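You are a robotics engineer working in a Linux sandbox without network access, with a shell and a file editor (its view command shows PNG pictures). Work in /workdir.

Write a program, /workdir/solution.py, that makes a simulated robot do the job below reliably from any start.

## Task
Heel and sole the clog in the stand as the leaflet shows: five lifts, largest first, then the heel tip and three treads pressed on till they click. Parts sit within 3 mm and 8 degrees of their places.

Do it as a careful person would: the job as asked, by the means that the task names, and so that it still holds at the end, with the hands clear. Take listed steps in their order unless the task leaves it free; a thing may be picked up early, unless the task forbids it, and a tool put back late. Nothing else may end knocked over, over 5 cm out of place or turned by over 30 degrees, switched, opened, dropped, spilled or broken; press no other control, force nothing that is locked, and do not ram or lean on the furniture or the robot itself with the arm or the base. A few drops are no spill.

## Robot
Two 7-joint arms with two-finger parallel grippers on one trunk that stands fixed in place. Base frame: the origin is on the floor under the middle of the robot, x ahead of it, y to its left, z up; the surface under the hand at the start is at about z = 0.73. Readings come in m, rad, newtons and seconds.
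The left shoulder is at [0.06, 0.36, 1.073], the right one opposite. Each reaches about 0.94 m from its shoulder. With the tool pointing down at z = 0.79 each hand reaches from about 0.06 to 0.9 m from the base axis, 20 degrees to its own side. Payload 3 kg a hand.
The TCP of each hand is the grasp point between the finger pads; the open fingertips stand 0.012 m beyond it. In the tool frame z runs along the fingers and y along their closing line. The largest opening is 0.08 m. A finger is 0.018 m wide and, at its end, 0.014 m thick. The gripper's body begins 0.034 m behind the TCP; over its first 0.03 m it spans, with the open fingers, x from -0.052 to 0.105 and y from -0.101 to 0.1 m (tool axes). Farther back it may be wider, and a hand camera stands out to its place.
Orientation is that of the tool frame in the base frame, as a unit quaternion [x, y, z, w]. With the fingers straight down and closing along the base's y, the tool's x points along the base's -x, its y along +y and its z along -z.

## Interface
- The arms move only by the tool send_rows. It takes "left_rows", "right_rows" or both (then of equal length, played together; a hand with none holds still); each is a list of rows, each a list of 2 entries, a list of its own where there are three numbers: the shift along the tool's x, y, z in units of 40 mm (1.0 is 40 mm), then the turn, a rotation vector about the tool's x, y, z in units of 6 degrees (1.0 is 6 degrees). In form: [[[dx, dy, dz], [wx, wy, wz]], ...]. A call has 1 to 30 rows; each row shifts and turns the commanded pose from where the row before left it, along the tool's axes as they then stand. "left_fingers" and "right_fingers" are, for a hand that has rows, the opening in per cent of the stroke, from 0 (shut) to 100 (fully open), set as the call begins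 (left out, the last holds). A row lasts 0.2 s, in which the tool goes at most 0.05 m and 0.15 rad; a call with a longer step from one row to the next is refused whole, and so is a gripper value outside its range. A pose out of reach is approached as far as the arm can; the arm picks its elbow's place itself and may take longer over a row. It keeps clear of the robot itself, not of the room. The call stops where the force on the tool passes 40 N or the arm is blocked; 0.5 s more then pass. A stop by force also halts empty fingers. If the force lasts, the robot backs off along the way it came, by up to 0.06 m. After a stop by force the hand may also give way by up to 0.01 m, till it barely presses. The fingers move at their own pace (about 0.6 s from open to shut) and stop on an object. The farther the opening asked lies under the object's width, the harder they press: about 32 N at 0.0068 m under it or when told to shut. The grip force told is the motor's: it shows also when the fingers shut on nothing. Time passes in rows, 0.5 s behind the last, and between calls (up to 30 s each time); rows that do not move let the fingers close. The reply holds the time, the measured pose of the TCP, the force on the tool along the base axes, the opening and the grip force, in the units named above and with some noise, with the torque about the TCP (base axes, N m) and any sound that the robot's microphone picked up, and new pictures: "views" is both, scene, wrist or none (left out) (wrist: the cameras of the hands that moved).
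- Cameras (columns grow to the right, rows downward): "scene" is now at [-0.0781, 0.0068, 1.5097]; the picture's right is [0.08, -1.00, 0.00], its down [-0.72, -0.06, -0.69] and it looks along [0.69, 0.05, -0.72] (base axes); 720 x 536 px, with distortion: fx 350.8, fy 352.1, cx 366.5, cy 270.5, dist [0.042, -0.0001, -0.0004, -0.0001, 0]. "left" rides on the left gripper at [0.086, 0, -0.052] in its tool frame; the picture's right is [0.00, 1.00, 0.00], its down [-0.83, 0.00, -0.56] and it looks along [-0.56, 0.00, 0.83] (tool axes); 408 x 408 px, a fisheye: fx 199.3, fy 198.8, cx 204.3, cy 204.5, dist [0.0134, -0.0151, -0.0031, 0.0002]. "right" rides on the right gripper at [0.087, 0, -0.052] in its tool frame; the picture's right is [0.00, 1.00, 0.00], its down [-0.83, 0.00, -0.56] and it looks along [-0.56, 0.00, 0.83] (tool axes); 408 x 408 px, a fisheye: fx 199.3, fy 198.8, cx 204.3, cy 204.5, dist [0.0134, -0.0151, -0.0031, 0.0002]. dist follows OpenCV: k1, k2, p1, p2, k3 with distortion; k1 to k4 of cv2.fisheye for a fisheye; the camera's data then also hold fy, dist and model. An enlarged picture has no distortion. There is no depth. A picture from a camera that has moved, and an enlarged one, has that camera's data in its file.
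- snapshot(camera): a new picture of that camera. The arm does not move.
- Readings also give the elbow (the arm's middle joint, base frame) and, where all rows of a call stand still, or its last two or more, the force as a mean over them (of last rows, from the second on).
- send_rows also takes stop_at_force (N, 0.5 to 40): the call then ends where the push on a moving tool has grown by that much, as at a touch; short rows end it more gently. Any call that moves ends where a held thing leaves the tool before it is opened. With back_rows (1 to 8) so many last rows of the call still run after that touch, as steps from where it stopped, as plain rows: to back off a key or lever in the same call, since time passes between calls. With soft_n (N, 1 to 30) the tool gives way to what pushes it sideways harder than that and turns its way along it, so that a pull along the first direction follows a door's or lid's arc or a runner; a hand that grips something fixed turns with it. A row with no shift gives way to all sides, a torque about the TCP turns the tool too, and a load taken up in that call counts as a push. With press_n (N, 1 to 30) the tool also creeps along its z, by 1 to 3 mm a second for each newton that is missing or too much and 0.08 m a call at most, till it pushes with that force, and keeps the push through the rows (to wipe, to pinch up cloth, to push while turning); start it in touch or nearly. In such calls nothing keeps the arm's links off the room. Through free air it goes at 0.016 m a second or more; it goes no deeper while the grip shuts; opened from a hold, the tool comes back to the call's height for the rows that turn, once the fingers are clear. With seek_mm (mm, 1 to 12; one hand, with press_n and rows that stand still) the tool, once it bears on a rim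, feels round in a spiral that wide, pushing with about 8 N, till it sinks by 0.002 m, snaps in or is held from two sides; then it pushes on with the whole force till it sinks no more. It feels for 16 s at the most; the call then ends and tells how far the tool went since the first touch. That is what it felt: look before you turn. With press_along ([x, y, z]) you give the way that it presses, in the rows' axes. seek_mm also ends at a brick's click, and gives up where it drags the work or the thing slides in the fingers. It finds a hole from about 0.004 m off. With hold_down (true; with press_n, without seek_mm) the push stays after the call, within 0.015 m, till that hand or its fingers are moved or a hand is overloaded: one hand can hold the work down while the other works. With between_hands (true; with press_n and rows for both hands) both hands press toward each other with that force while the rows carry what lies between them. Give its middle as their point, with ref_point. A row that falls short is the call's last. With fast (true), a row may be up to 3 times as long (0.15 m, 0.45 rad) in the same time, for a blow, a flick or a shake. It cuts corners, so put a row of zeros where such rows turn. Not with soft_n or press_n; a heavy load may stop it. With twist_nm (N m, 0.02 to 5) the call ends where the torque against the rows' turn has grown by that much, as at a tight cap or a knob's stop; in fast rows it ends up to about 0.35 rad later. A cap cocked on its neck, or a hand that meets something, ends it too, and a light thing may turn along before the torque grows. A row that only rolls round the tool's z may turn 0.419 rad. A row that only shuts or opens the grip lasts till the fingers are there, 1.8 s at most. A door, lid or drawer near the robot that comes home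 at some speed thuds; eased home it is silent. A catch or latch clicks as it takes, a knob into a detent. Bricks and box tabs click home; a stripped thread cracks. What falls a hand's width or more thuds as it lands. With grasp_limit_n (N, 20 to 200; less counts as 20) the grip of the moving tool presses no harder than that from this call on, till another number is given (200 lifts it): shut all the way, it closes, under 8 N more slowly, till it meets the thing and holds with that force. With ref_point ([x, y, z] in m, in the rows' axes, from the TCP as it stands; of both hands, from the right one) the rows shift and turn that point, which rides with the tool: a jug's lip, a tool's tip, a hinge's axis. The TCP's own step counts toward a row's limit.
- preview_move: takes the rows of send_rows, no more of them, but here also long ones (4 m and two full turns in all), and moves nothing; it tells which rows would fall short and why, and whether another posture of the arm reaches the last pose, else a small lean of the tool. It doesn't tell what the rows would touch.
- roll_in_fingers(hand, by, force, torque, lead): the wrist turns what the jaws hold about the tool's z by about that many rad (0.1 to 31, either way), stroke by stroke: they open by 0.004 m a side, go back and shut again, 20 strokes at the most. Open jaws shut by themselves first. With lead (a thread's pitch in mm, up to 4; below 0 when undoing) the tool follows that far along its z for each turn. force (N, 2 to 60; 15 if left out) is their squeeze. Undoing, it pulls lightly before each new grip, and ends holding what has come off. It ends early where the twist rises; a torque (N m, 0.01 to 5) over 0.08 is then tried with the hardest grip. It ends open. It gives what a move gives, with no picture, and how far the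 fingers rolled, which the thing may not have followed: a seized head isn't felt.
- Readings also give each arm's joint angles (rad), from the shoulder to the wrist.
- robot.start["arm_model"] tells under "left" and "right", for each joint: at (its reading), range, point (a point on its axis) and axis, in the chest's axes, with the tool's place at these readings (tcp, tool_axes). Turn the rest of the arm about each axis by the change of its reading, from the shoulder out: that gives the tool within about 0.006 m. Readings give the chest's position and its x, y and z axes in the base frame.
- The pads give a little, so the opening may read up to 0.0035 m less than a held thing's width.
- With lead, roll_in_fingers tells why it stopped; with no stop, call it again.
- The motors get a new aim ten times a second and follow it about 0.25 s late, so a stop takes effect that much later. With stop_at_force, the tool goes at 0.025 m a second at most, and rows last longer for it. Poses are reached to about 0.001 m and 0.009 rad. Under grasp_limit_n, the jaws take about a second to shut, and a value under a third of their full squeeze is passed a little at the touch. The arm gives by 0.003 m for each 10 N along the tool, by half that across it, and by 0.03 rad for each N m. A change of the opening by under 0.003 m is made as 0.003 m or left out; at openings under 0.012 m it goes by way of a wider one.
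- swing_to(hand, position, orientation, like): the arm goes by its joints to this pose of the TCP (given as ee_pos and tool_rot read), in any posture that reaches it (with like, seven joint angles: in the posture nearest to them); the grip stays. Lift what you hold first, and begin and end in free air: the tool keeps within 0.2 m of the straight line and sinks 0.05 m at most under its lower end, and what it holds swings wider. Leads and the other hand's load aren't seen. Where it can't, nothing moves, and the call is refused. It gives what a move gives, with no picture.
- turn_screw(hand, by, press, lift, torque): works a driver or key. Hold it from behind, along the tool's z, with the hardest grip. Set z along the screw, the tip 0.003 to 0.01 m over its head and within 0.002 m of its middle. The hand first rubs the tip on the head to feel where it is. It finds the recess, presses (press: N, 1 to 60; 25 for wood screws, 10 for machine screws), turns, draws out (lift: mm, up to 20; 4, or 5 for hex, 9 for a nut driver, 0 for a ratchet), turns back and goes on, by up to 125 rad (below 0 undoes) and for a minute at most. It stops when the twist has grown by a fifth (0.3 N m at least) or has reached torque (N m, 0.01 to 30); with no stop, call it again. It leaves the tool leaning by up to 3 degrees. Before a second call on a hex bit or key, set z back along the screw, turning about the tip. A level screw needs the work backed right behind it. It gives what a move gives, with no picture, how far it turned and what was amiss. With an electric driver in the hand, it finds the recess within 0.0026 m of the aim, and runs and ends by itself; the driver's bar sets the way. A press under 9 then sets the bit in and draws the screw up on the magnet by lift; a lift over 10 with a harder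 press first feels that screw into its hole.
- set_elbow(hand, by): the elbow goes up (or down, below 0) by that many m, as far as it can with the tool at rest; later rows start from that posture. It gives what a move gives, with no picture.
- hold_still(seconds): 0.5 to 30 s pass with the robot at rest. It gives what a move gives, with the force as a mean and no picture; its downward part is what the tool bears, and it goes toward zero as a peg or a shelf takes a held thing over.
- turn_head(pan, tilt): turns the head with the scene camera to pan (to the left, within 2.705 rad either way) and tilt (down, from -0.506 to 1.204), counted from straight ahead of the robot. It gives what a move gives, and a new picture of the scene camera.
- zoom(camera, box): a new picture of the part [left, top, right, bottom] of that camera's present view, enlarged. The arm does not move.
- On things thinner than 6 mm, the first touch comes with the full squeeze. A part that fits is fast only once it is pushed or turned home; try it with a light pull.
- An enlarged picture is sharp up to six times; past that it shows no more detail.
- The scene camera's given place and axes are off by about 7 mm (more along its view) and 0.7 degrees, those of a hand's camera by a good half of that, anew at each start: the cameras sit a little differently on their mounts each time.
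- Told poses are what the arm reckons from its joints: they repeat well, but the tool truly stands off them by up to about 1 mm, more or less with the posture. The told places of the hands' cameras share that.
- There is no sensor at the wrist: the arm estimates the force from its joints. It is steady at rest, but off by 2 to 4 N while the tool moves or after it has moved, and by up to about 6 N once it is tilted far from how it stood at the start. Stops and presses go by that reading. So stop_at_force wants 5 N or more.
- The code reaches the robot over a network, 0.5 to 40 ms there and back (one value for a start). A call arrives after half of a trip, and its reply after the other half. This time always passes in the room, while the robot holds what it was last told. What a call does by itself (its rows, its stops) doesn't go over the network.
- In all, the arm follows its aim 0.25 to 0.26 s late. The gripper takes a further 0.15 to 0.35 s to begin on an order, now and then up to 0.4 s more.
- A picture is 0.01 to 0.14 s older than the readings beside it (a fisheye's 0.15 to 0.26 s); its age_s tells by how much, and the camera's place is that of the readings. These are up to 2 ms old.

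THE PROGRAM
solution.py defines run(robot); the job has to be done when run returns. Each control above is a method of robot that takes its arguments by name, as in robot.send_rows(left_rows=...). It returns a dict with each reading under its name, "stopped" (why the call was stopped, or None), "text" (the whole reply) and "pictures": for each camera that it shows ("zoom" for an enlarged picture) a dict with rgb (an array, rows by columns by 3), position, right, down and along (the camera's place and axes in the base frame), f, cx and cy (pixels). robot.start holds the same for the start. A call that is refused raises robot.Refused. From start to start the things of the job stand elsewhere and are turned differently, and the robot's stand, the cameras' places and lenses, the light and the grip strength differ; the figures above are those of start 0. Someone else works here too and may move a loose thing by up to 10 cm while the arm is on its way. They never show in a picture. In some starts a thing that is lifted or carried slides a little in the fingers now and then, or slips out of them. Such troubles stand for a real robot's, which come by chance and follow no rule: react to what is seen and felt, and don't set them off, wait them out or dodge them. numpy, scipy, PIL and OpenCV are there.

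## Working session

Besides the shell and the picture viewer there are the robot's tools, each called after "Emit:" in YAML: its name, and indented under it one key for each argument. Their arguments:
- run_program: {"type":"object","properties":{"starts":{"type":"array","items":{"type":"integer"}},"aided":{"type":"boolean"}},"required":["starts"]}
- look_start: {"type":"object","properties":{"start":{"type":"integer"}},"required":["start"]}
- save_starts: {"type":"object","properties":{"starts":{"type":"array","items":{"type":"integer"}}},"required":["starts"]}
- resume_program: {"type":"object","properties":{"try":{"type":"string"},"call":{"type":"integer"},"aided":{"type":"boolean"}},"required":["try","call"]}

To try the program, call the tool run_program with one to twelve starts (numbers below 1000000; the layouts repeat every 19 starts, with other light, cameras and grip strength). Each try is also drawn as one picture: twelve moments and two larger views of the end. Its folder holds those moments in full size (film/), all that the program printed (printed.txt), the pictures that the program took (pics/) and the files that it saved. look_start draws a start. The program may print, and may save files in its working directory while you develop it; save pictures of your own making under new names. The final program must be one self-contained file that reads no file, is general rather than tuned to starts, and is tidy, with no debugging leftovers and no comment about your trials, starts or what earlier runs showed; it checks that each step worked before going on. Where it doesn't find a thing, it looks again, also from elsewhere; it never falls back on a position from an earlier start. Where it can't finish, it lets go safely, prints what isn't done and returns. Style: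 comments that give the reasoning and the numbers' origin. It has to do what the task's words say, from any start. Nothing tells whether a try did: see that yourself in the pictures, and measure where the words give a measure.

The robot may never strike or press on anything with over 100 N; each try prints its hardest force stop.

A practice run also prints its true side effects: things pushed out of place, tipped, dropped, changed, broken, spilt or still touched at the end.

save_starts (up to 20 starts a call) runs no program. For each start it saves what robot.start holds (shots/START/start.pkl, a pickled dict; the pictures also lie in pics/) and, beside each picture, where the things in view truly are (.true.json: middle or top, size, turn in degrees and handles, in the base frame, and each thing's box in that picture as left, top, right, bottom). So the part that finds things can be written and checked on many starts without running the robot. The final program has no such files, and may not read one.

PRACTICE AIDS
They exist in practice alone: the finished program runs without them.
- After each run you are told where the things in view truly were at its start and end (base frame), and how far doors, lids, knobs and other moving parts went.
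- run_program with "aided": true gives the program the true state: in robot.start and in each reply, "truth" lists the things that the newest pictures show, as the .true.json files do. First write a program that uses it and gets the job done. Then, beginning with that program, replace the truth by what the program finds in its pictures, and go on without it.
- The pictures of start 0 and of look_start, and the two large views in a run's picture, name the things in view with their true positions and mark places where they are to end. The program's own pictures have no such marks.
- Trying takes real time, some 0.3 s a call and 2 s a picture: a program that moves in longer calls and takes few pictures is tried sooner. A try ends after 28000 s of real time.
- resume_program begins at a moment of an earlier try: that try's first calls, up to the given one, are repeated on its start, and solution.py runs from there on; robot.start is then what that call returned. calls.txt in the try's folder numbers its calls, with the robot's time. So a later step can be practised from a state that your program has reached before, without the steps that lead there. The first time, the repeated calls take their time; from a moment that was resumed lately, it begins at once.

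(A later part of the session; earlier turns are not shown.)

Emit:
run_program:
  starts: [1000,1001,1002,1003,1004,1005,1006,1007,1008,1009,1010,1011]
  aided: false

```text
start 1000: the program ran to its end; ended at 582 s after 275 calls; force stops 0; side effects: none; picture: runs/036_start1000/film.png
truly, at the start (base frame, m): largest heel lift middle [0.791, 0.176, 0.741], turned -75.0 degrees; large heel lift middle [0.587, 0.289, 0.741], turned -114.0 degrees; medium heel lift middle [0.601, 0.199, 0.741], turned -65.0 degrees; small heel lift middle [0.712, 0.159, 0.741], turned 161.0 degrees; smallest heel lift middle [0.728, 0.253, 0.741], turned -179.0 degrees; black heel tip middle [0.742, -0.083, 0.741], turned 137.0 degrees; ball tread middle [0.544, -0.36, 0.74], turned -41.0 degrees; front tread middle [0.498, -0.164, 0.735], turned -132.0 degrees; toe plate middle [0.583, -0.274, 0.741], turned 67.0 degrees; unfinished wooden clog middle [0.625, -0.02, 0.792], turned -90.0 degrees; green shorts middle [0.796, 0.512, 0.763], its own corners (two of the hem, then the upper outer ends) [[0.75, 0.523, 0.731], [0.759, 0.394, 0.731], [0.864, 0.394, 0.736], [0.889, 0.543, 0.732]], the middle of its top edge [0.816, 0.437, 0.731], 18% lying open; iron shoe stand middle [0.625, -0.02, 0.774], turned -90.0 degrees; teal work mat middle [0.68, -0.02, 0.733], turned -90.0 degrees
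truly, at the end (base frame, m): largest heel lift middle [0.626, 0.071, 0.781], turned -90.0 degrees; large heel lift middle [0.626, 0.07, 0.791], turned -91.0 degrees; medium heel lift middle [0.626, 0.069, 0.801], turned -89.0 degrees; small heel lift middle [0.626, 0.068, 0.811], turned -90.0 degrees; smallest heel lift middle [0.626, 0.067, 0.821], turned -90.0 degrees; black heel tip middle [0.626, 0.066, 0.832], turned -89.0 degrees; ball tread middle [0.626, -0.047, 0.831], turned -90.0 degrees; front tread middle [0.626, -0.081, 0.831], turned -90.0 degrees; toe plate middle [0.627, -0.115, 0.831], turned -89.0 degrees
Done: all nine parts are on the clog.

start 1001: the program ran to its end; ended at 714 s after 319 calls; force stops 0; side effects: none; picture: runs/036_start1001/film.png
truly, at the start (base frame, m): largest heel lift middle [0.698, 0.124, 0.741], turned -170.0 degrees; large heel lift middle [0.733, 0.216, 0.741], turned -71.0 degrees; medium heel lift middle [0.57, 0.281, 0.741], turned 23.0 degrees; small heel lift middle [0.664, -0.078, 0.741], turned 178.0 degrees; smallest heel lift middle [0.568, 0.148, 0.741], turned 81.0 degrees; black heel tip middle [0.679, -0.14, 0.741], turned -5.0 degrees; ball tread middle [0.478, -0.265, 0.738], turned 69.0 degrees; front tread middle [0.506, -0.334, 0.741], turned 121.0 degrees; toe plate middle [0.544, -0.43, 0.741], turned -134.0 degrees; unfinished wooden clog middle [0.575, -0.07, 0.792], turned -90.0 degrees; iron shoe stand middle [0.575, -0.07, 0.774], turned -90.0 degrees; finished wooden clog middle [0.702, -0.295, 0.778], turned -90.0 degrees; teal work mat middle [0.63, -0.07, 0.733], turned -90.0 degrees
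truly, at the end (base frame, m): largest heel lift middle [0.576, 0.019, 0.781], turned -90.0 degrees; large heel lift middle [0.576, 0.018, 0.791], turned -91.0 degrees; medium heel lift middle [0.576, 0.017, 0.801], turned -90.0 degrees; small heel lift middle [0.576, 0.016, 0.811], turned -90.0 degrees; smallest heel lift middle [0.576, 0.015, 0.821], turned -90.0 degrees; black heel tip middle [0.576, 0.014, 0.832], turned -90.0 degrees; ball tread middle [0.576, -0.099, 0.831], turned -90.0 degrees; front tread middle [0.576, -0.133, 0.831], turned -90.0 degrees; toe plate middle [0.576, -0.167, 0.831], turned -90.0 degrees; green shorts middle [0.746, 0.462, 0.763], its own corners (two of the hem, then the upper outer ends) [[0.7, 0.473, 0.731], [0.709, 0.344, 0.731], [0.814, 0.344, 0.736], [0.839, 0.493, 0.732]], the middle of its top edge [0.766, 0.387, 0.731], 18% lying open; finished wooden clog middle [0.702, -0.295, 0.778], turned -90.0 degrees
Done: all nine parts are on the clog.

start 1002: the program ran to its end; ended at 684 s after 323 calls; force stops 0; side effects: none; picture: runs/036_start1002/film.png
truly, at the start (base frame, m): largest heel lift middle [0.66, 0.173, 0.741], turned -82.0 degrees; large heel lift middle [0.671, 0.313, 0.741], turned -90.0 degrees; medium heel lift middle [0.557, 0.169, 0.741], turned 45.0 degrees; small heel lift middle [0.679, 0.088, 0.741], turned 19.0 degrees; smallest heel lift middle [0.572, 0.352, 0.739], turned 1.0 degrees; black heel tip middle [0.741, -0.015, 0.741], turned -37.0 degrees; ball tread middle [0.533, -0.221, 0.741], turned -11.0 degrees; front tread middle [0.569, -0.296, 0.741], turned -90.0 degrees; toe plate middle [0.598, -0.214, 0.741], turned 89.0 degrees; unfinished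 wooden clog middle [0.575, -0.02, 0.792], turned -90.0 degrees; finished wooden clog middle [0.702, -0.245, 0.778], turned -90.0 degrees; iron shoe stand middle [0.575, -0.02, 0.774], turned -90.0 degrees; green shorts middle [0.746, 0.512, 0.763], its own corners (two of the hem, then the upper outer ends) [[0.7, 0.523, 0.731], [0.709, 0.394, 0.731], [0.814, 0.394, 0.736], [0.839, 0.543, 0.732]], the middle of its top edge [0.766, 0.437, 0.731], 18% lying open; teal work mat middle [0.63, -0.02, 0.733], turned -90.0 degrees
truly, at the end (base frame, m): largest heel lift middle [0.576, 0.07, 0.781], turned -90.0 degrees; large heel lift middle [0.576, 0.069, 0.791], turned -90.0 degrees; medium heel lift middle [0.576, 0.068, 0.801], turned -90.0 degrees; small heel lift middle [0.576, 0.067, 0.811], turned -90.0 degrees; smallest heel lift middle [0.576, 0.066, 0.821], turned -90.0 degrees; black heel tip middle [0.576, 0.065, 0.832], turned -90.0 degrees; ball tread middle [0.576, -0.048, 0.831], turned -90.0 degrees; front tread middle [0.576, -0.082, 0.831], turned -90.0 degrees; toe plate middle [0.576, -0.116, 0.831], turned -90.0 degrees; green shorts middle [0.746, 0.512, 0.763], its own corners (two of the hem, then the upper outer ends) [[0.7, 0.523, 0.731], [0.709, 0.394, 0.731], [0.814, 0.394, 0.736], [0.839, 0.543, 0.732]], the middle of its top edge [0.766, 0.437, 0.731], 18% lying open
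Done: all nine parts are on the clog.

start 1003: the program ran to its end; ended at 755 s after 327 calls; force stops 0; side effects: none; picture: runs/036_start1003/film.png
truly, at the start (base frame, m): largest heel lift middle [0.662, 0.138, 0.741], turned -82.0 degrees; large heel lift middle [0.504, 0.264, 0.741], turned 39.0 degrees; medium heel lift middle [0.49, 0.073, 0.739], turned -2.0 degrees; small heel lift middle [0.695, 0.008, 0.741], turned -29.0 degrees; smallest heel lift middle [0.71, 0.255, 0.741], turned 57.0 degrees; black heel tip middle [0.733, -0.101, 0.741], turned 36.0 degrees; ball tread middle [0.404, -0.171, 0.735], turned 16.0 degrees; front tread middle [0.485, -0.417, 0.739], turned -126.0 degrees; toe plate middle [0.601, -0.318, 0.741], turned 169.0 degrees; unfinished wooden clog middle [0.575, -0.07, 0.792], turned -90.0 degrees; finished wooden clog middle [0.702, -0.295, 0.778], turned -90.0 degrees; iron shoe stand middle [0.575, -0.07, 0.774], turned -90.0 degrees; teal work mat middle [0.63, -0.07, 0.733], turned -90.0 degrees; clog leaflet middle [0.886, -0.125, 0.863], turned -90.0 degrees
truly, at the end (base frame, m): largest heel lift middle [0.577, 0.02, 0.781], turned -90.0 degrees; large heel lift middle [0.577, 0.02, 0.791], turned -90.0 degrees; medium heel lift middle [0.577, 0.018, 0.801], turned -90.0 degrees; small heel lift middle [0.577, 0.017, 0.811], turned -90.0 degrees; smallest heel lift middle [0.577, 0.016, 0.821], turned -90.0 degrees; black heel tip middle [0.577, 0.016, 0.832], turned -90.0 degrees; ball tread middle [0.576, -0.098, 0.831], turned -90.0 degrees; front tread middle [0.576, -0.132, 0.831], turned -90.0 degrees; toe plate middle [0.576, -0.166, 0.831], turned -91.0 degrees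; green shorts middle [0.746, 0.463, 0.763], its own corners (two of the hem, then the upper outer ends) [[0.7, 0.473, 0.731], [0.709, 0.344, 0.731], [0.813, 0.345, 0.736], [0.839, 0.493, 0.732]], the middle of its top edge [0.766, 0.387, 0.731], 18% lying open; finished wooden clog middle [0.702, -0.295, 0.778], turned -90.0 degrees
small lift: it has moved; trying again
Done: all nine parts are on the clog.

start 1004: the program ran to its end; ended at 680 s after 316 calls; force stops 0; side effects: none; picture: runs/036_start1004/film.png
truly, at the start (base frame, m): largest heel lift middle [0.719, 0.201, 0.741], turned 100.0 degrees; large heel lift middle [0.611, 0.257, 0.741], turned -122.0 degrees; medium heel lift middle [0.49, 0.278, 0.74], turned 117.0 degrees; small heel lift middle [0.705, 0.1, 0.741], turned -96.0 degrees; smallest heel lift middle [0.731, 0.311, 0.741], turned -115.0 degrees; black heel tip middle [0.75, -0.034, 0.741], turned 171.0 degrees; ball tread middle [0.458, -0.206, 0.735], turned 143.0 degrees; front tread middle [0.517, -0.393, 0.739], turned -180.0 degrees; toe plate middle [0.62, -0.432, 0.735], turned -103.0 degrees; finished wooden clog middle [0.702, -0.245, 0.778], turned -90.0 degrees; unfinished wooden clog middle [0.575, -0.02, 0.792], turned -90.0 degrees; iron shoe stand middle [0.575, -0.02, 0.774], turned -90.0 degrees; teal work mat middle [0.63, -0.02, 0.733], turned -90.0 degrees; green shorts middle [0.746, 0.512, 0.763], its own corners (two of the hem, then the upper outer ends) [[0.7, 0.523, 0.731], [0.709, 0.394, 0.731], [0.814, 0.394, 0.736], [0.839, 0.543, 0.732]], the middle of its top edge [0.766, 0.437, 0.731], 18% lying open
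truly, at the end (base frame, m): largest heel lift middle [0.576, 0.07, 0.781], turned -90.0 degrees; large heel lift middle [0.576, 0.068, 0.791], turned -90.0 degrees; medium heel lift middle [0.576, 0.068, 0.801], turned -90.0 degrees; small heel lift middle [0.577, 0.066, 0.811], turned -90.0 degrees; smallest heel lift middle [0.577, 0.066, 0.821], turned -90.0 degrees; black heel tip middle [0.576, 0.065, 0.832], turned -90.0 degrees; ball tread middle [0.576, -0.049, 0.831], turned -90.0 degrees; front tread middle [0.576, -0.083, 0.831], turned -90.0 degrees; toe plate middle [0.576, -0.117, 0.831], turned -90.0 degrees; green shorts middle [0.746, 0.512, 0.763], its own corners (two of the hem, then the upper outer ends) [[0.7, 0.523, 0.731], [0.709, 0.394, 0.731], [0.814, 0.394, 0.736], [0.839, 0.543, 0.732]], the middle of its top edge [0.766, 0.437, 0.731], 18% lying open
heel tip: it has moved; trying again
Done: all nine parts are on the clog.

start 1005: the program ran to its end; ended at 683 s after 321 calls; force stops 0; side effects: none; picture: runs/036_start1005/film.png
truly, at the start (base frame, m): largest heel lift middle [0.788, 0.28, 0.741], turned -95.0 degrees; large heel lift middle [0.541, 0.291, 0.74], turned -119.0 degrees; medium heel lift middle [0.535, 0.099, 0.739], turned 6.0 degrees; small heel lift middle [0.717, 0.162, 0.741], turned -128.0 degrees; smallest heel lift middle [0.68, 0.355, 0.741], turned -88.0 degrees; black heel tip middle [0.742, 0.018, 0.741], turned 137.0 degrees; ball tread middle [0.478, -0.08, 0.735], turned -115.0 degrees; front tread middle [0.609, -0.107, 0.741], turned 6.0 degrees; toe plate middle [0.673, -0.095, 0.741], turned 168.0 degrees; finished wooden clog middle [0.752, -0.145, 0.778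], turned -90.0 degrees; unfinished wooden clog middle [0.625, 0.08, 0.792], turned -90.0 degrees; iron shoe stand middle [0.625, 0.08, 0.774], turned -90.0 degrees; teal work mat middle [0.68, 0.08, 0.733], turned -90.0 degrees
truly, at the end (base frame, m): largest heel lift middle [0.627, 0.169, 0.781], turned -90.0 degrees; large heel lift middle [0.627, 0.169, 0.791], turned -90.0 degrees; medium heel lift middle [0.627, 0.168, 0.801], turned -90.0 degrees; small heel lift middle [0.626, 0.166, 0.811], turned -90.0 degrees; smallest heel lift middle [0.627, 0.165, 0.821], turned -90.0 degrees; black heel tip middle [0.626, 0.164, 0.832], turned -90.0 degrees; ball tread middle [0.626, 0.051, 0.831], turned -90.0 degrees; front tread middle [0.626, 0.017, 0.831], turned -90.0 degrees; toe plate middle [0.626, -0.017, 0.831], turned -90.0 degrees
Done: all nine parts are on the clog.

start 1006: the program ran to its end; ended at 621 s after 292 calls; force stops 0; side effects: none; picture: runs/036_start1006/film.png
truly, at the start (base frame, m): largest heel lift middle [0.66, 0.123, 0.741], turned -82.0 degrees; large heel lift middle [0.558, 0.274, 0.741], turned -45.0 degrees; medium heel lift middle [0.548, 0.141, 0.741], turned -94.0 degrees; small heel lift middle [0.666, -0.05, 0.741], turned 81.0 degrees; smallest heel lift middle [0.773, 0.167, 0.739], turned 0.0 degrees; black heel tip middle [0.743, -0.082, 0.741], turned 64.0 degrees; ball tread middle [0.532, -0.258, 0.741], turned 135.0 degrees; front tread middle [0.56, -0.452, 0.738], turned -150.0 degrees; toe plate middle [0.412, -0.325, 0.735], turned -95.0 degrees; unfinished wooden clog middle [0.575, -0.07, 0.792], turned -90.0 degrees; iron shoe stand middle [0.575, -0.07, 0.774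], turned -90.0 degrees; finished wooden clog middle [0.702, -0.295, 0.778], turned -90.0 degrees
truly, at the end (base frame, m): largest heel lift middle [0.576, 0.021, 0.781], turned -90.0 degrees; large heel lift middle [0.576, 0.02, 0.791], turned -90.0 degrees; medium heel lift middle [0.576, 0.019, 0.801], turned -90.0 degrees; small heel lift middle [0.576, 0.018, 0.811], turned -90.0 degrees; smallest heel lift middle [0.576, 0.017, 0.821], turned -91.0 degrees; black heel tip middle [0.576, 0.016, 0.832], turned -90.0 degrees; ball tread middle [0.576, -0.097, 0.831], turned -90.0 degrees; front tread middle [0.576, -0.131, 0.831], turned -90.0 degrees; toe plate middle [0.576, -0.165, 0.831], turned -90.0 degrees; green shorts middle [0.746, 0.463, 0.763], its own corners (two of the hem, then the upper outer ends) [[0.7, 0.473, 0.731], [0.709, 0.344, 0.731], [0.813, 0.345, 0.736], [0.839, 0.493, 0.732]], the middle of its top edge [0.766, 0.387, 0.731], 18% lying open; finished wooden clog middle [0.702, -0.295, 0.778], turned -90.0 degrees
Done: all nine parts are on the clog.

start 1007: the program ran to its end; ended at 648 s after 302 calls; force stops 0; side effects: none; picture: runs/036_start1007/film.png
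truly, at the start (base frame, m): largest heel lift middle [0.71, 0.223, 0.741], turned -82.0 degrees; large heel lift middle [0.543, 0.323, 0.74], turned 98.0 degrees; medium heel lift middle [0.611, 0.227, 0.741], turned -51.0 degrees; small heel lift middle [0.733, 0.031, 0.741], turned -156.0 degrees; smallest heel lift middle [0.741, 0.381, 0.741], turned -8.0 degrees; black heel tip middle [0.783, 0.25, 0.741], turned -10.0 degrees; ball tread middle [0.529, -0.12, 0.738], turned 88.0 degrees; front tread middle [0.665, -0.302, 0.741], turned -161.0 degrees; toe plate middle [0.657, -0.158, 0.741], turned 101.0 degrees; unfinished wooden clog middle [0.625, 0.03, 0.792], turned -90.0 degrees; iron shoe stand middle [0.625, 0.03, 0.774], turned -90.0 degrees; finished wooden clog middle [0.752, -0.195, 0.778], turned -90.0 degrees; teal work mat middle [0.68, 0.03, 0.733], turned -90.0 degrees
truly, at the end (base frame, m): largest heel lift middle [0.627, 0.121, 0.781], turned -90.0 degrees; large heel lift middle [0.626, 0.12, 0.791], turned -90.0 degrees; medium heel lift middle [0.626, 0.118, 0.801], turned -90.0 degrees; small heel lift middle [0.626, 0.118, 0.811], turned -90.0 degrees; smallest heel lift middle [0.627, 0.117, 0.821], turned -90.0 degrees; black heel tip middle [0.626, 0.116, 0.832], turned -90.0 degrees; ball tread middle [0.626, 0.002, 0.831], turned -90.0 degrees; front tread middle [0.626, -0.032, 0.831], turned -90.0 degrees; toe plate middle [0.626, -0.066, 0.831], turned -90.0 degrees
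Done: all nine parts are on the clog.

start 1008: the program ran to its end; ended at 757 s after 351 calls; force stops 0; side effects: none; picture: runs/036_start1008/film.png
truly, at the start (base frame, m): largest heel lift middle [0.768, -0.061, 0.741], turned -97.0 degrees; large heel lift middle [0.844, 0.181, 0.741], turned -163.0 degrees; medium heel lift middle [0.661, 0.057, 0.741], turned -174.0 degrees; small heel lift middle [0.846, -0.083, 0.741], turned -94.0 degrees; smallest heel lift middle [0.63, 0.2, 0.741], turned 40.0 degrees; black heel tip middle [0.793, -0.166, 0.741], turned 70.0 degrees; ball tread middle [0.537, -0.363, 0.735], turned -131.0 degrees; front tread middle [0.651, -0.488, 0.74], turned -130.0 degrees; toe plate middle [0.678, -0.361, 0.741], turned -174.0 degrees; green shorts middle [0.846, 0.413, 0.763], its own corners (two of the hem, then the upper outer ends) [[0.8, 0.423, 0.731], [0.809, 0.294, 0.731], [0.913, 0.295, 0.736], [0.939, 0.443, 0.732]], the middle of its top edge [0.866, 0.337, 0.731], 18% lying open; unfinished wooden clog middle [0.675, -0.12, 0.792], turned -90.0 degrees
truly, at the end (base frame, m): largest heel lift middle [0.676, -0.03, 0.781], turned -90.0 degrees; large heel lift middle [0.676, -0.031, 0.791], turned -90.0 degrees; medium heel lift middle [0.675, -0.032, 0.801], turned -90.0 degrees; small heel lift middle [0.676, -0.033, 0.811], turned -90.0 degrees; smallest heel lift middle [0.676, -0.034, 0.821], turned -90.0 degrees; black heel tip middle [0.676, -0.034, 0.832], turned -90.0 degrees; ball tread middle [0.676, -0.148, 0.831], turned -90.0 degrees; front tread middle [0.676, -0.182, 0.831], turned -90.0 degrees; toe plate middle [0.676, -0.216, 0.831], turned -90.0 degrees
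Done: all nine parts are on the clog.

start 1009: the program ran to its end; ended at 726 s after 328 calls; force stops 0; side effects: none; picture: runs/036_start1009/film.png
truly, at the start (base frame, m): largest heel lift middle [0.71, 0.073, 0.741], turned -82.0 degrees; large heel lift middle [0.572, 0.252, 0.739], turned 3.0 degrees; medium heel lift middle [0.62, 0.071, 0.741], turned -85.0 degrees; small heel lift middle [0.736, -0.07, 0.741], turned 7.0 degrees; smallest heel lift middle [0.539, 0.116, 0.739], turned 131.0 degrees; black heel tip middle [0.779, -0.183, 0.741], turned -114.0 degrees; ball tread middle [0.645, -0.499, 0.739], turned 135.0 degrees; front tread middle [0.472, -0.415, 0.735], turned -165.0 degrees; toe plate middle [0.561, -0.43, 0.741], turned -142.0 degrees; unfinished wooden clog middle [0.625, -0.12, 0.792], turned -90.0 degrees; iron shoe stand middle [0.625, -0.12, 0.774], turned -90.0 degrees; finished wooden clog middle [0.752, -0.345, 0.778], turned -90.0 degrees; teal work mat middle [0.68, -0.12, 0.733], turned -90.0 degrees
truly, at the end (base frame, m): largest heel lift middle [0.625, -0.029, 0.781], turned -90.0 degrees; large heel lift middle [0.625, -0.03, 0.791], turned -90.0 degrees; medium heel lift middle [0.625, -0.031, 0.801], turned -90.0 degrees; small heel lift middle [0.625, -0.032, 0.811], turned -90.0 degrees; smallest heel lift middle [0.626, -0.033, 0.821], turned -90.0 degrees; black heel tip middle [0.626, -0.034, 0.832], turned -90.0 degrees; ball tread middle [0.626, -0.147, 0.831], turned -90.0 degrees; front tread middle [0.626, -0.181, 0.831], turned -90.0 degrees; toe plate middle [0.626, -0.215, 0.831], turned -90.0 degrees
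smallest lift: stopped in row 17 (right hand): the held thing left the tool; the commanded pose is now the measured one; trying again
Done: all nine parts are on the clog.

start 1010: the program ran to its end; ended at 586 s after 281 calls; force stops 0; side effects: none; picture: runs/036_start1010/film.png
truly, at the start (base frame, m): largest heel lift middle [0.774, 0.149, 0.741], turned -96.0 degrees; large heel lift middle [0.843, 0.348, 0.741], turned -54.0 degrees; medium heel lift middle [0.62, 0.319, 0.741], turned -55.0 degrees; small heel lift middle [0.784, -0.008, 0.741], turned 43.0 degrees; smallest heel lift middle [0.714, 0.295, 0.741], turned 176.0 degrees; black heel tip middle [0.84, 0.123, 0.741], turned 91.0 degrees; ball tread middle [0.468, -0.097, 0.735], turned -127.0 degrees; front tread middle [0.551, -0.354, 0.735], turned -2.0 degrees; toe plate middle [0.689, -0.269, 0.741], turned -39.0 degrees; unfinished wooden clog middle [0.675, 0.03, 0.792], turned -90.0 degrees; iron shoe stand middle [0.675, 0.03, 0.774], turned -90.0 degrees; finished wooden clog middle [0.802, -0.195, 0.778], turned -90.0 degrees; teal work mat middle [0.73, 0.03, 0.733], turned -90.0 degrees; clog leaflet middle [0.991, -0.039, 0.863], turned -89.0 degrees
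truly, at the end (base frame, m): largest heel lift middle [0.676, 0.12, 0.781], turned -90.0 degrees; large heel lift middle [0.676, 0.119, 0.791], turned -90.0 degrees; medium heel lift middle [0.676, 0.118, 0.801], turned -90.0 degrees; small heel lift middle [0.677, 0.117, 0.811], turned -90.0 degrees; smallest heel lift middle [0.677, 0.116, 0.821], turned -90.0 degrees; black heel tip middle [0.676, 0.115, 0.832], turned -90.0 degrees; ball tread middle [0.676, 0.002, 0.831], turned -90.0 degrees; front tread middle [0.676, -0.032, 0.831], turned -90.0 degrees; toe plate middle [0.676, -0.066, 0.831], turned -90.0 degrees
Done: all nine parts are on the clog.

start 1011: the program ran to its end; ended at 845 s after 380 calls; force stops 0; side effects: none; picture: runs/036_start1011/film.png
truly, at the start (base frame, m): largest heel lift middle [0.66, 0.173, 0.741], turned -82.0 degrees; large heel lift middle [0.498, 0.291, 0.741], turned 122.0 degrees; medium heel lift middle [0.511, 0.2, 0.741], turned 67.0 degrees; small heel lift middle [0.734, 0.138, 0.741], turned 169.0 degrees; smallest heel lift middle [0.76, 0.269, 0.741], turned -3.0 degrees; black heel tip middle [0.716, -0.065, 0.741], turned -12.0 degrees; ball tread middle [0.541, -0.298, 0.741], turned 95.0 degrees; front tread middle [0.549, -0.458, 0.735], turned 62.0 degrees; toe plate middle [0.51, -0.204, 0.741], turned 117.0 degrees; unfinished wooden clog middle [0.575, -0.02, 0.792], turned -90.0 degrees; finished wooden clog middle [0.702, -0.245, 0.778], turned -90.0 degrees; iron shoe stand middle [0.575, -0.02, 0.774], turned -90.0 degrees; teal work mat middle [0.63, -0.02, 0.733], turned -90.0 degrees; clog leaflet middle [0.897, -0.083, 0.863], turned -84.0 degrees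; green shorts middle [0.746, 0.512, 0.763], its own corners (two of the hem, then the upper outer ends) [[0.7, 0.523, 0.731], [0.709, 0.394, 0.731], [0.814, 0.394, 0.736], [0.839, 0.543, 0.732]], the middle of its top edge [0.766, 0.437, 0.731], 18% lying open
truly, at the end (base frame, m): largest heel lift middle [0.576, 0.07, 0.781], turned -90.0 degrees; large heel lift middle [0.576, 0.069, 0.791], turned -90.0 degrees; medium heel lift middle [0.576, 0.068, 0.801], turned -90.0 degrees; small heel lift middle [0.576, 0.067, 0.811], turned -90.0 degrees; smallest heel lift middle [0.576, 0.065, 0.821], turned -90.0 degrees; black heel tip middle [0.576, 0.065, 0.832], turned -90.0 degrees; ball tread middle [0.576, -0.048, 0.831], turned -90.0 degrees; front tread middle [0.576, -0.082, 0.831], turned -90.0 degrees; toe plate middle [0.576, -0.116, 0.831], turned -90.0 degrees; green shorts middle [0.746, 0.512, 0.763], its own corners (two of the hem, then the upper outer ends) [[0.7, 0.523, 0.731], [0.709, 0.394, 0.731], [0.814, 0.394, 0.736], [0.839, 0.543, 0.732]], the middle of its top edge [0.766, 0.437, 0.731], 18% lying open
large lift: stopped in row 29 (left hand): the held thing left the tool; the commanded pose is now the measured one; trying again
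front tread: it sits on top of its posts; trying again
Done: all nine parts are on the clog.
```

View /workdir/runs/036_start1011/film.png

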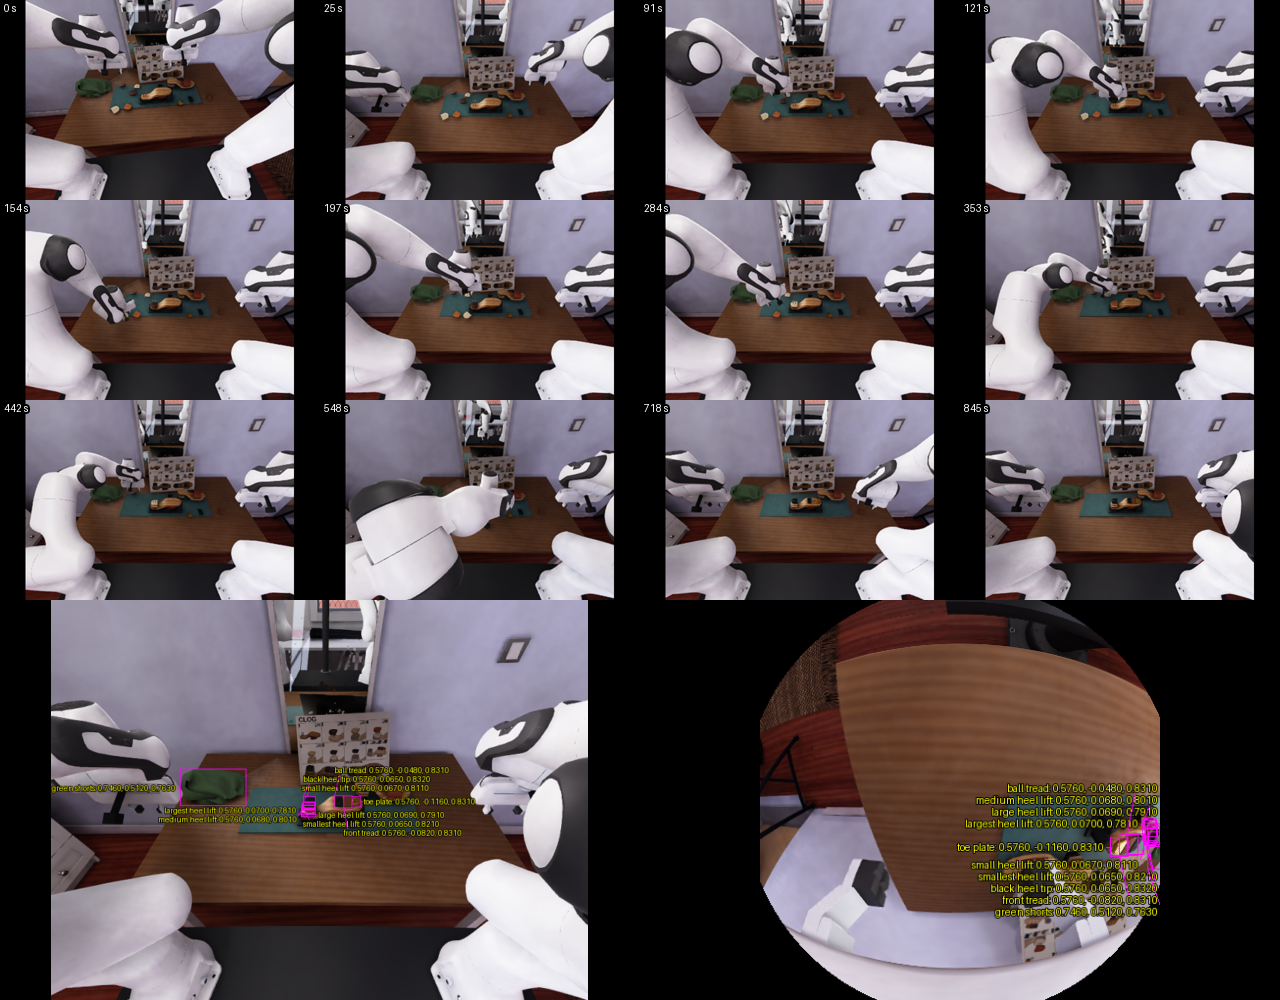

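```bash
cd /workdir; cp solution.py dev/solution_036.py; ls runs/036_start1011 runs/036_start1011/film; head -c 1500 runs/036_start1011/calls.txt; echo; for d in runs/036_*; do echo $d snaps $(grep -c snap $d/calls.txt) thuds $(grep -c thud $d/calls.txt); done
```

```text
runs/036_start1011:
calls.txt
film
film.png
pics
printed.txt
solution.py

runs/036_start1011/film:
00_0s.png
01_25s.png
02_91s.png
03_121s.png
04_154s.png
05_197s.png
06_284s.png
07_353s.png
08_442s.png
09_548s.png
10_718s.png
11_845s.png
1 3.3 s send_rows
2 7.0 s send_rows
3 8.1 s turn_head
4 12.9 s send_rows
5 12.9 s snapshot
6 15.5 s send_rows
7 15.5 s snapshot
8 18.4 s send_rows
9 18.4 s snapshot
10 24.9 s send_rows
11 26.0 s send_rows
12 26.1 s snapshot
13 29.4 s send_rows
14 29.4 s snapshot
15 36.0 s send_rows
16 37.1 s send_rows
17 41.6 s send_rows
18 41.6 s snapshot
19 44.2 s send_rows
20 44.2 s snapshot
21 47.1 s send_rows
22 47.1 s snapshot
23 53.6 s send_rows
24 54.8 s send_rows
25 54.8 s snapshot
26 58.1 s send_rows
27 58.1 s snapshot
28 90.6 s send_rows
29 90.7 s zoom
30 93.3 s send_rows
31 95.5 s send_rows
32 95.5 s preview_move
33 101.6 s send_rows
34 101.6 s zoom
35 103.3 s send_rows
36 106.3 s send_rows
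37 108.4 s send_rows
38 109.9 s send_rows
39 111.8 s send_rows
40 111.8 s zoom
41 114.8 s send_rows
42 114.8 s zoom
43 114.9 s zoom
44 116.8 s send_rows
45 116.8 s zoom
46 118.4 s send_rows
47 119.9 s send_rows
48 121.4 s send_rows
49 122.9 s send_rows
50 125.7 s send_rows
51 129.6 s send_rows
52 131.5 s send_rows
53 133.4 s send_rows
54 133.4 s zoom
55 136.9 s send_rows
56 136.9 s zoom
57 139.3 s send_rows
58 145.8 s send_rows
59 148.1 s send_rows
60 148.1 s preview_move
61 154.2 s send_rows
62 154.2 s zoom
63 156.0 s send_rows
64 158.9 s send_rows
65 161.0 s send_rows
66 162.5 s send_rows
67 164.6 s send_rows
68 164.7 s zoom
69 170.9 s send_rows
70 172.7 s send_rows
71 174.8 s send_rows
72 181.3 s send_rows
73 181.4 s snapshot
74 186.3 s send_rows
75 186.3 s snapshot
76 193.6 s send_rows
77 1
runs/036_start1000 snaps 10 thuds 0
runs/036_start1001 snaps 10 thuds 0
runs/036_start1002 snaps 10 thuds 0
runs/036_start1003 snaps 14 thuds 0
runs/036_start1004 snaps 14 thuds 0
runs/036_start1005 snaps 10 thuds 0
runs/036_start1006 snaps 10 thuds 0
runs/036_start1007 snaps 10 thuds 0
runs/036_start1008 snaps 10 thuds 0
runs/036_start1009 snaps 14 thuds 0
runs/036_start1010 snaps 10 thuds 0
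runs/036_start1011 snaps 14 thuds 0
```

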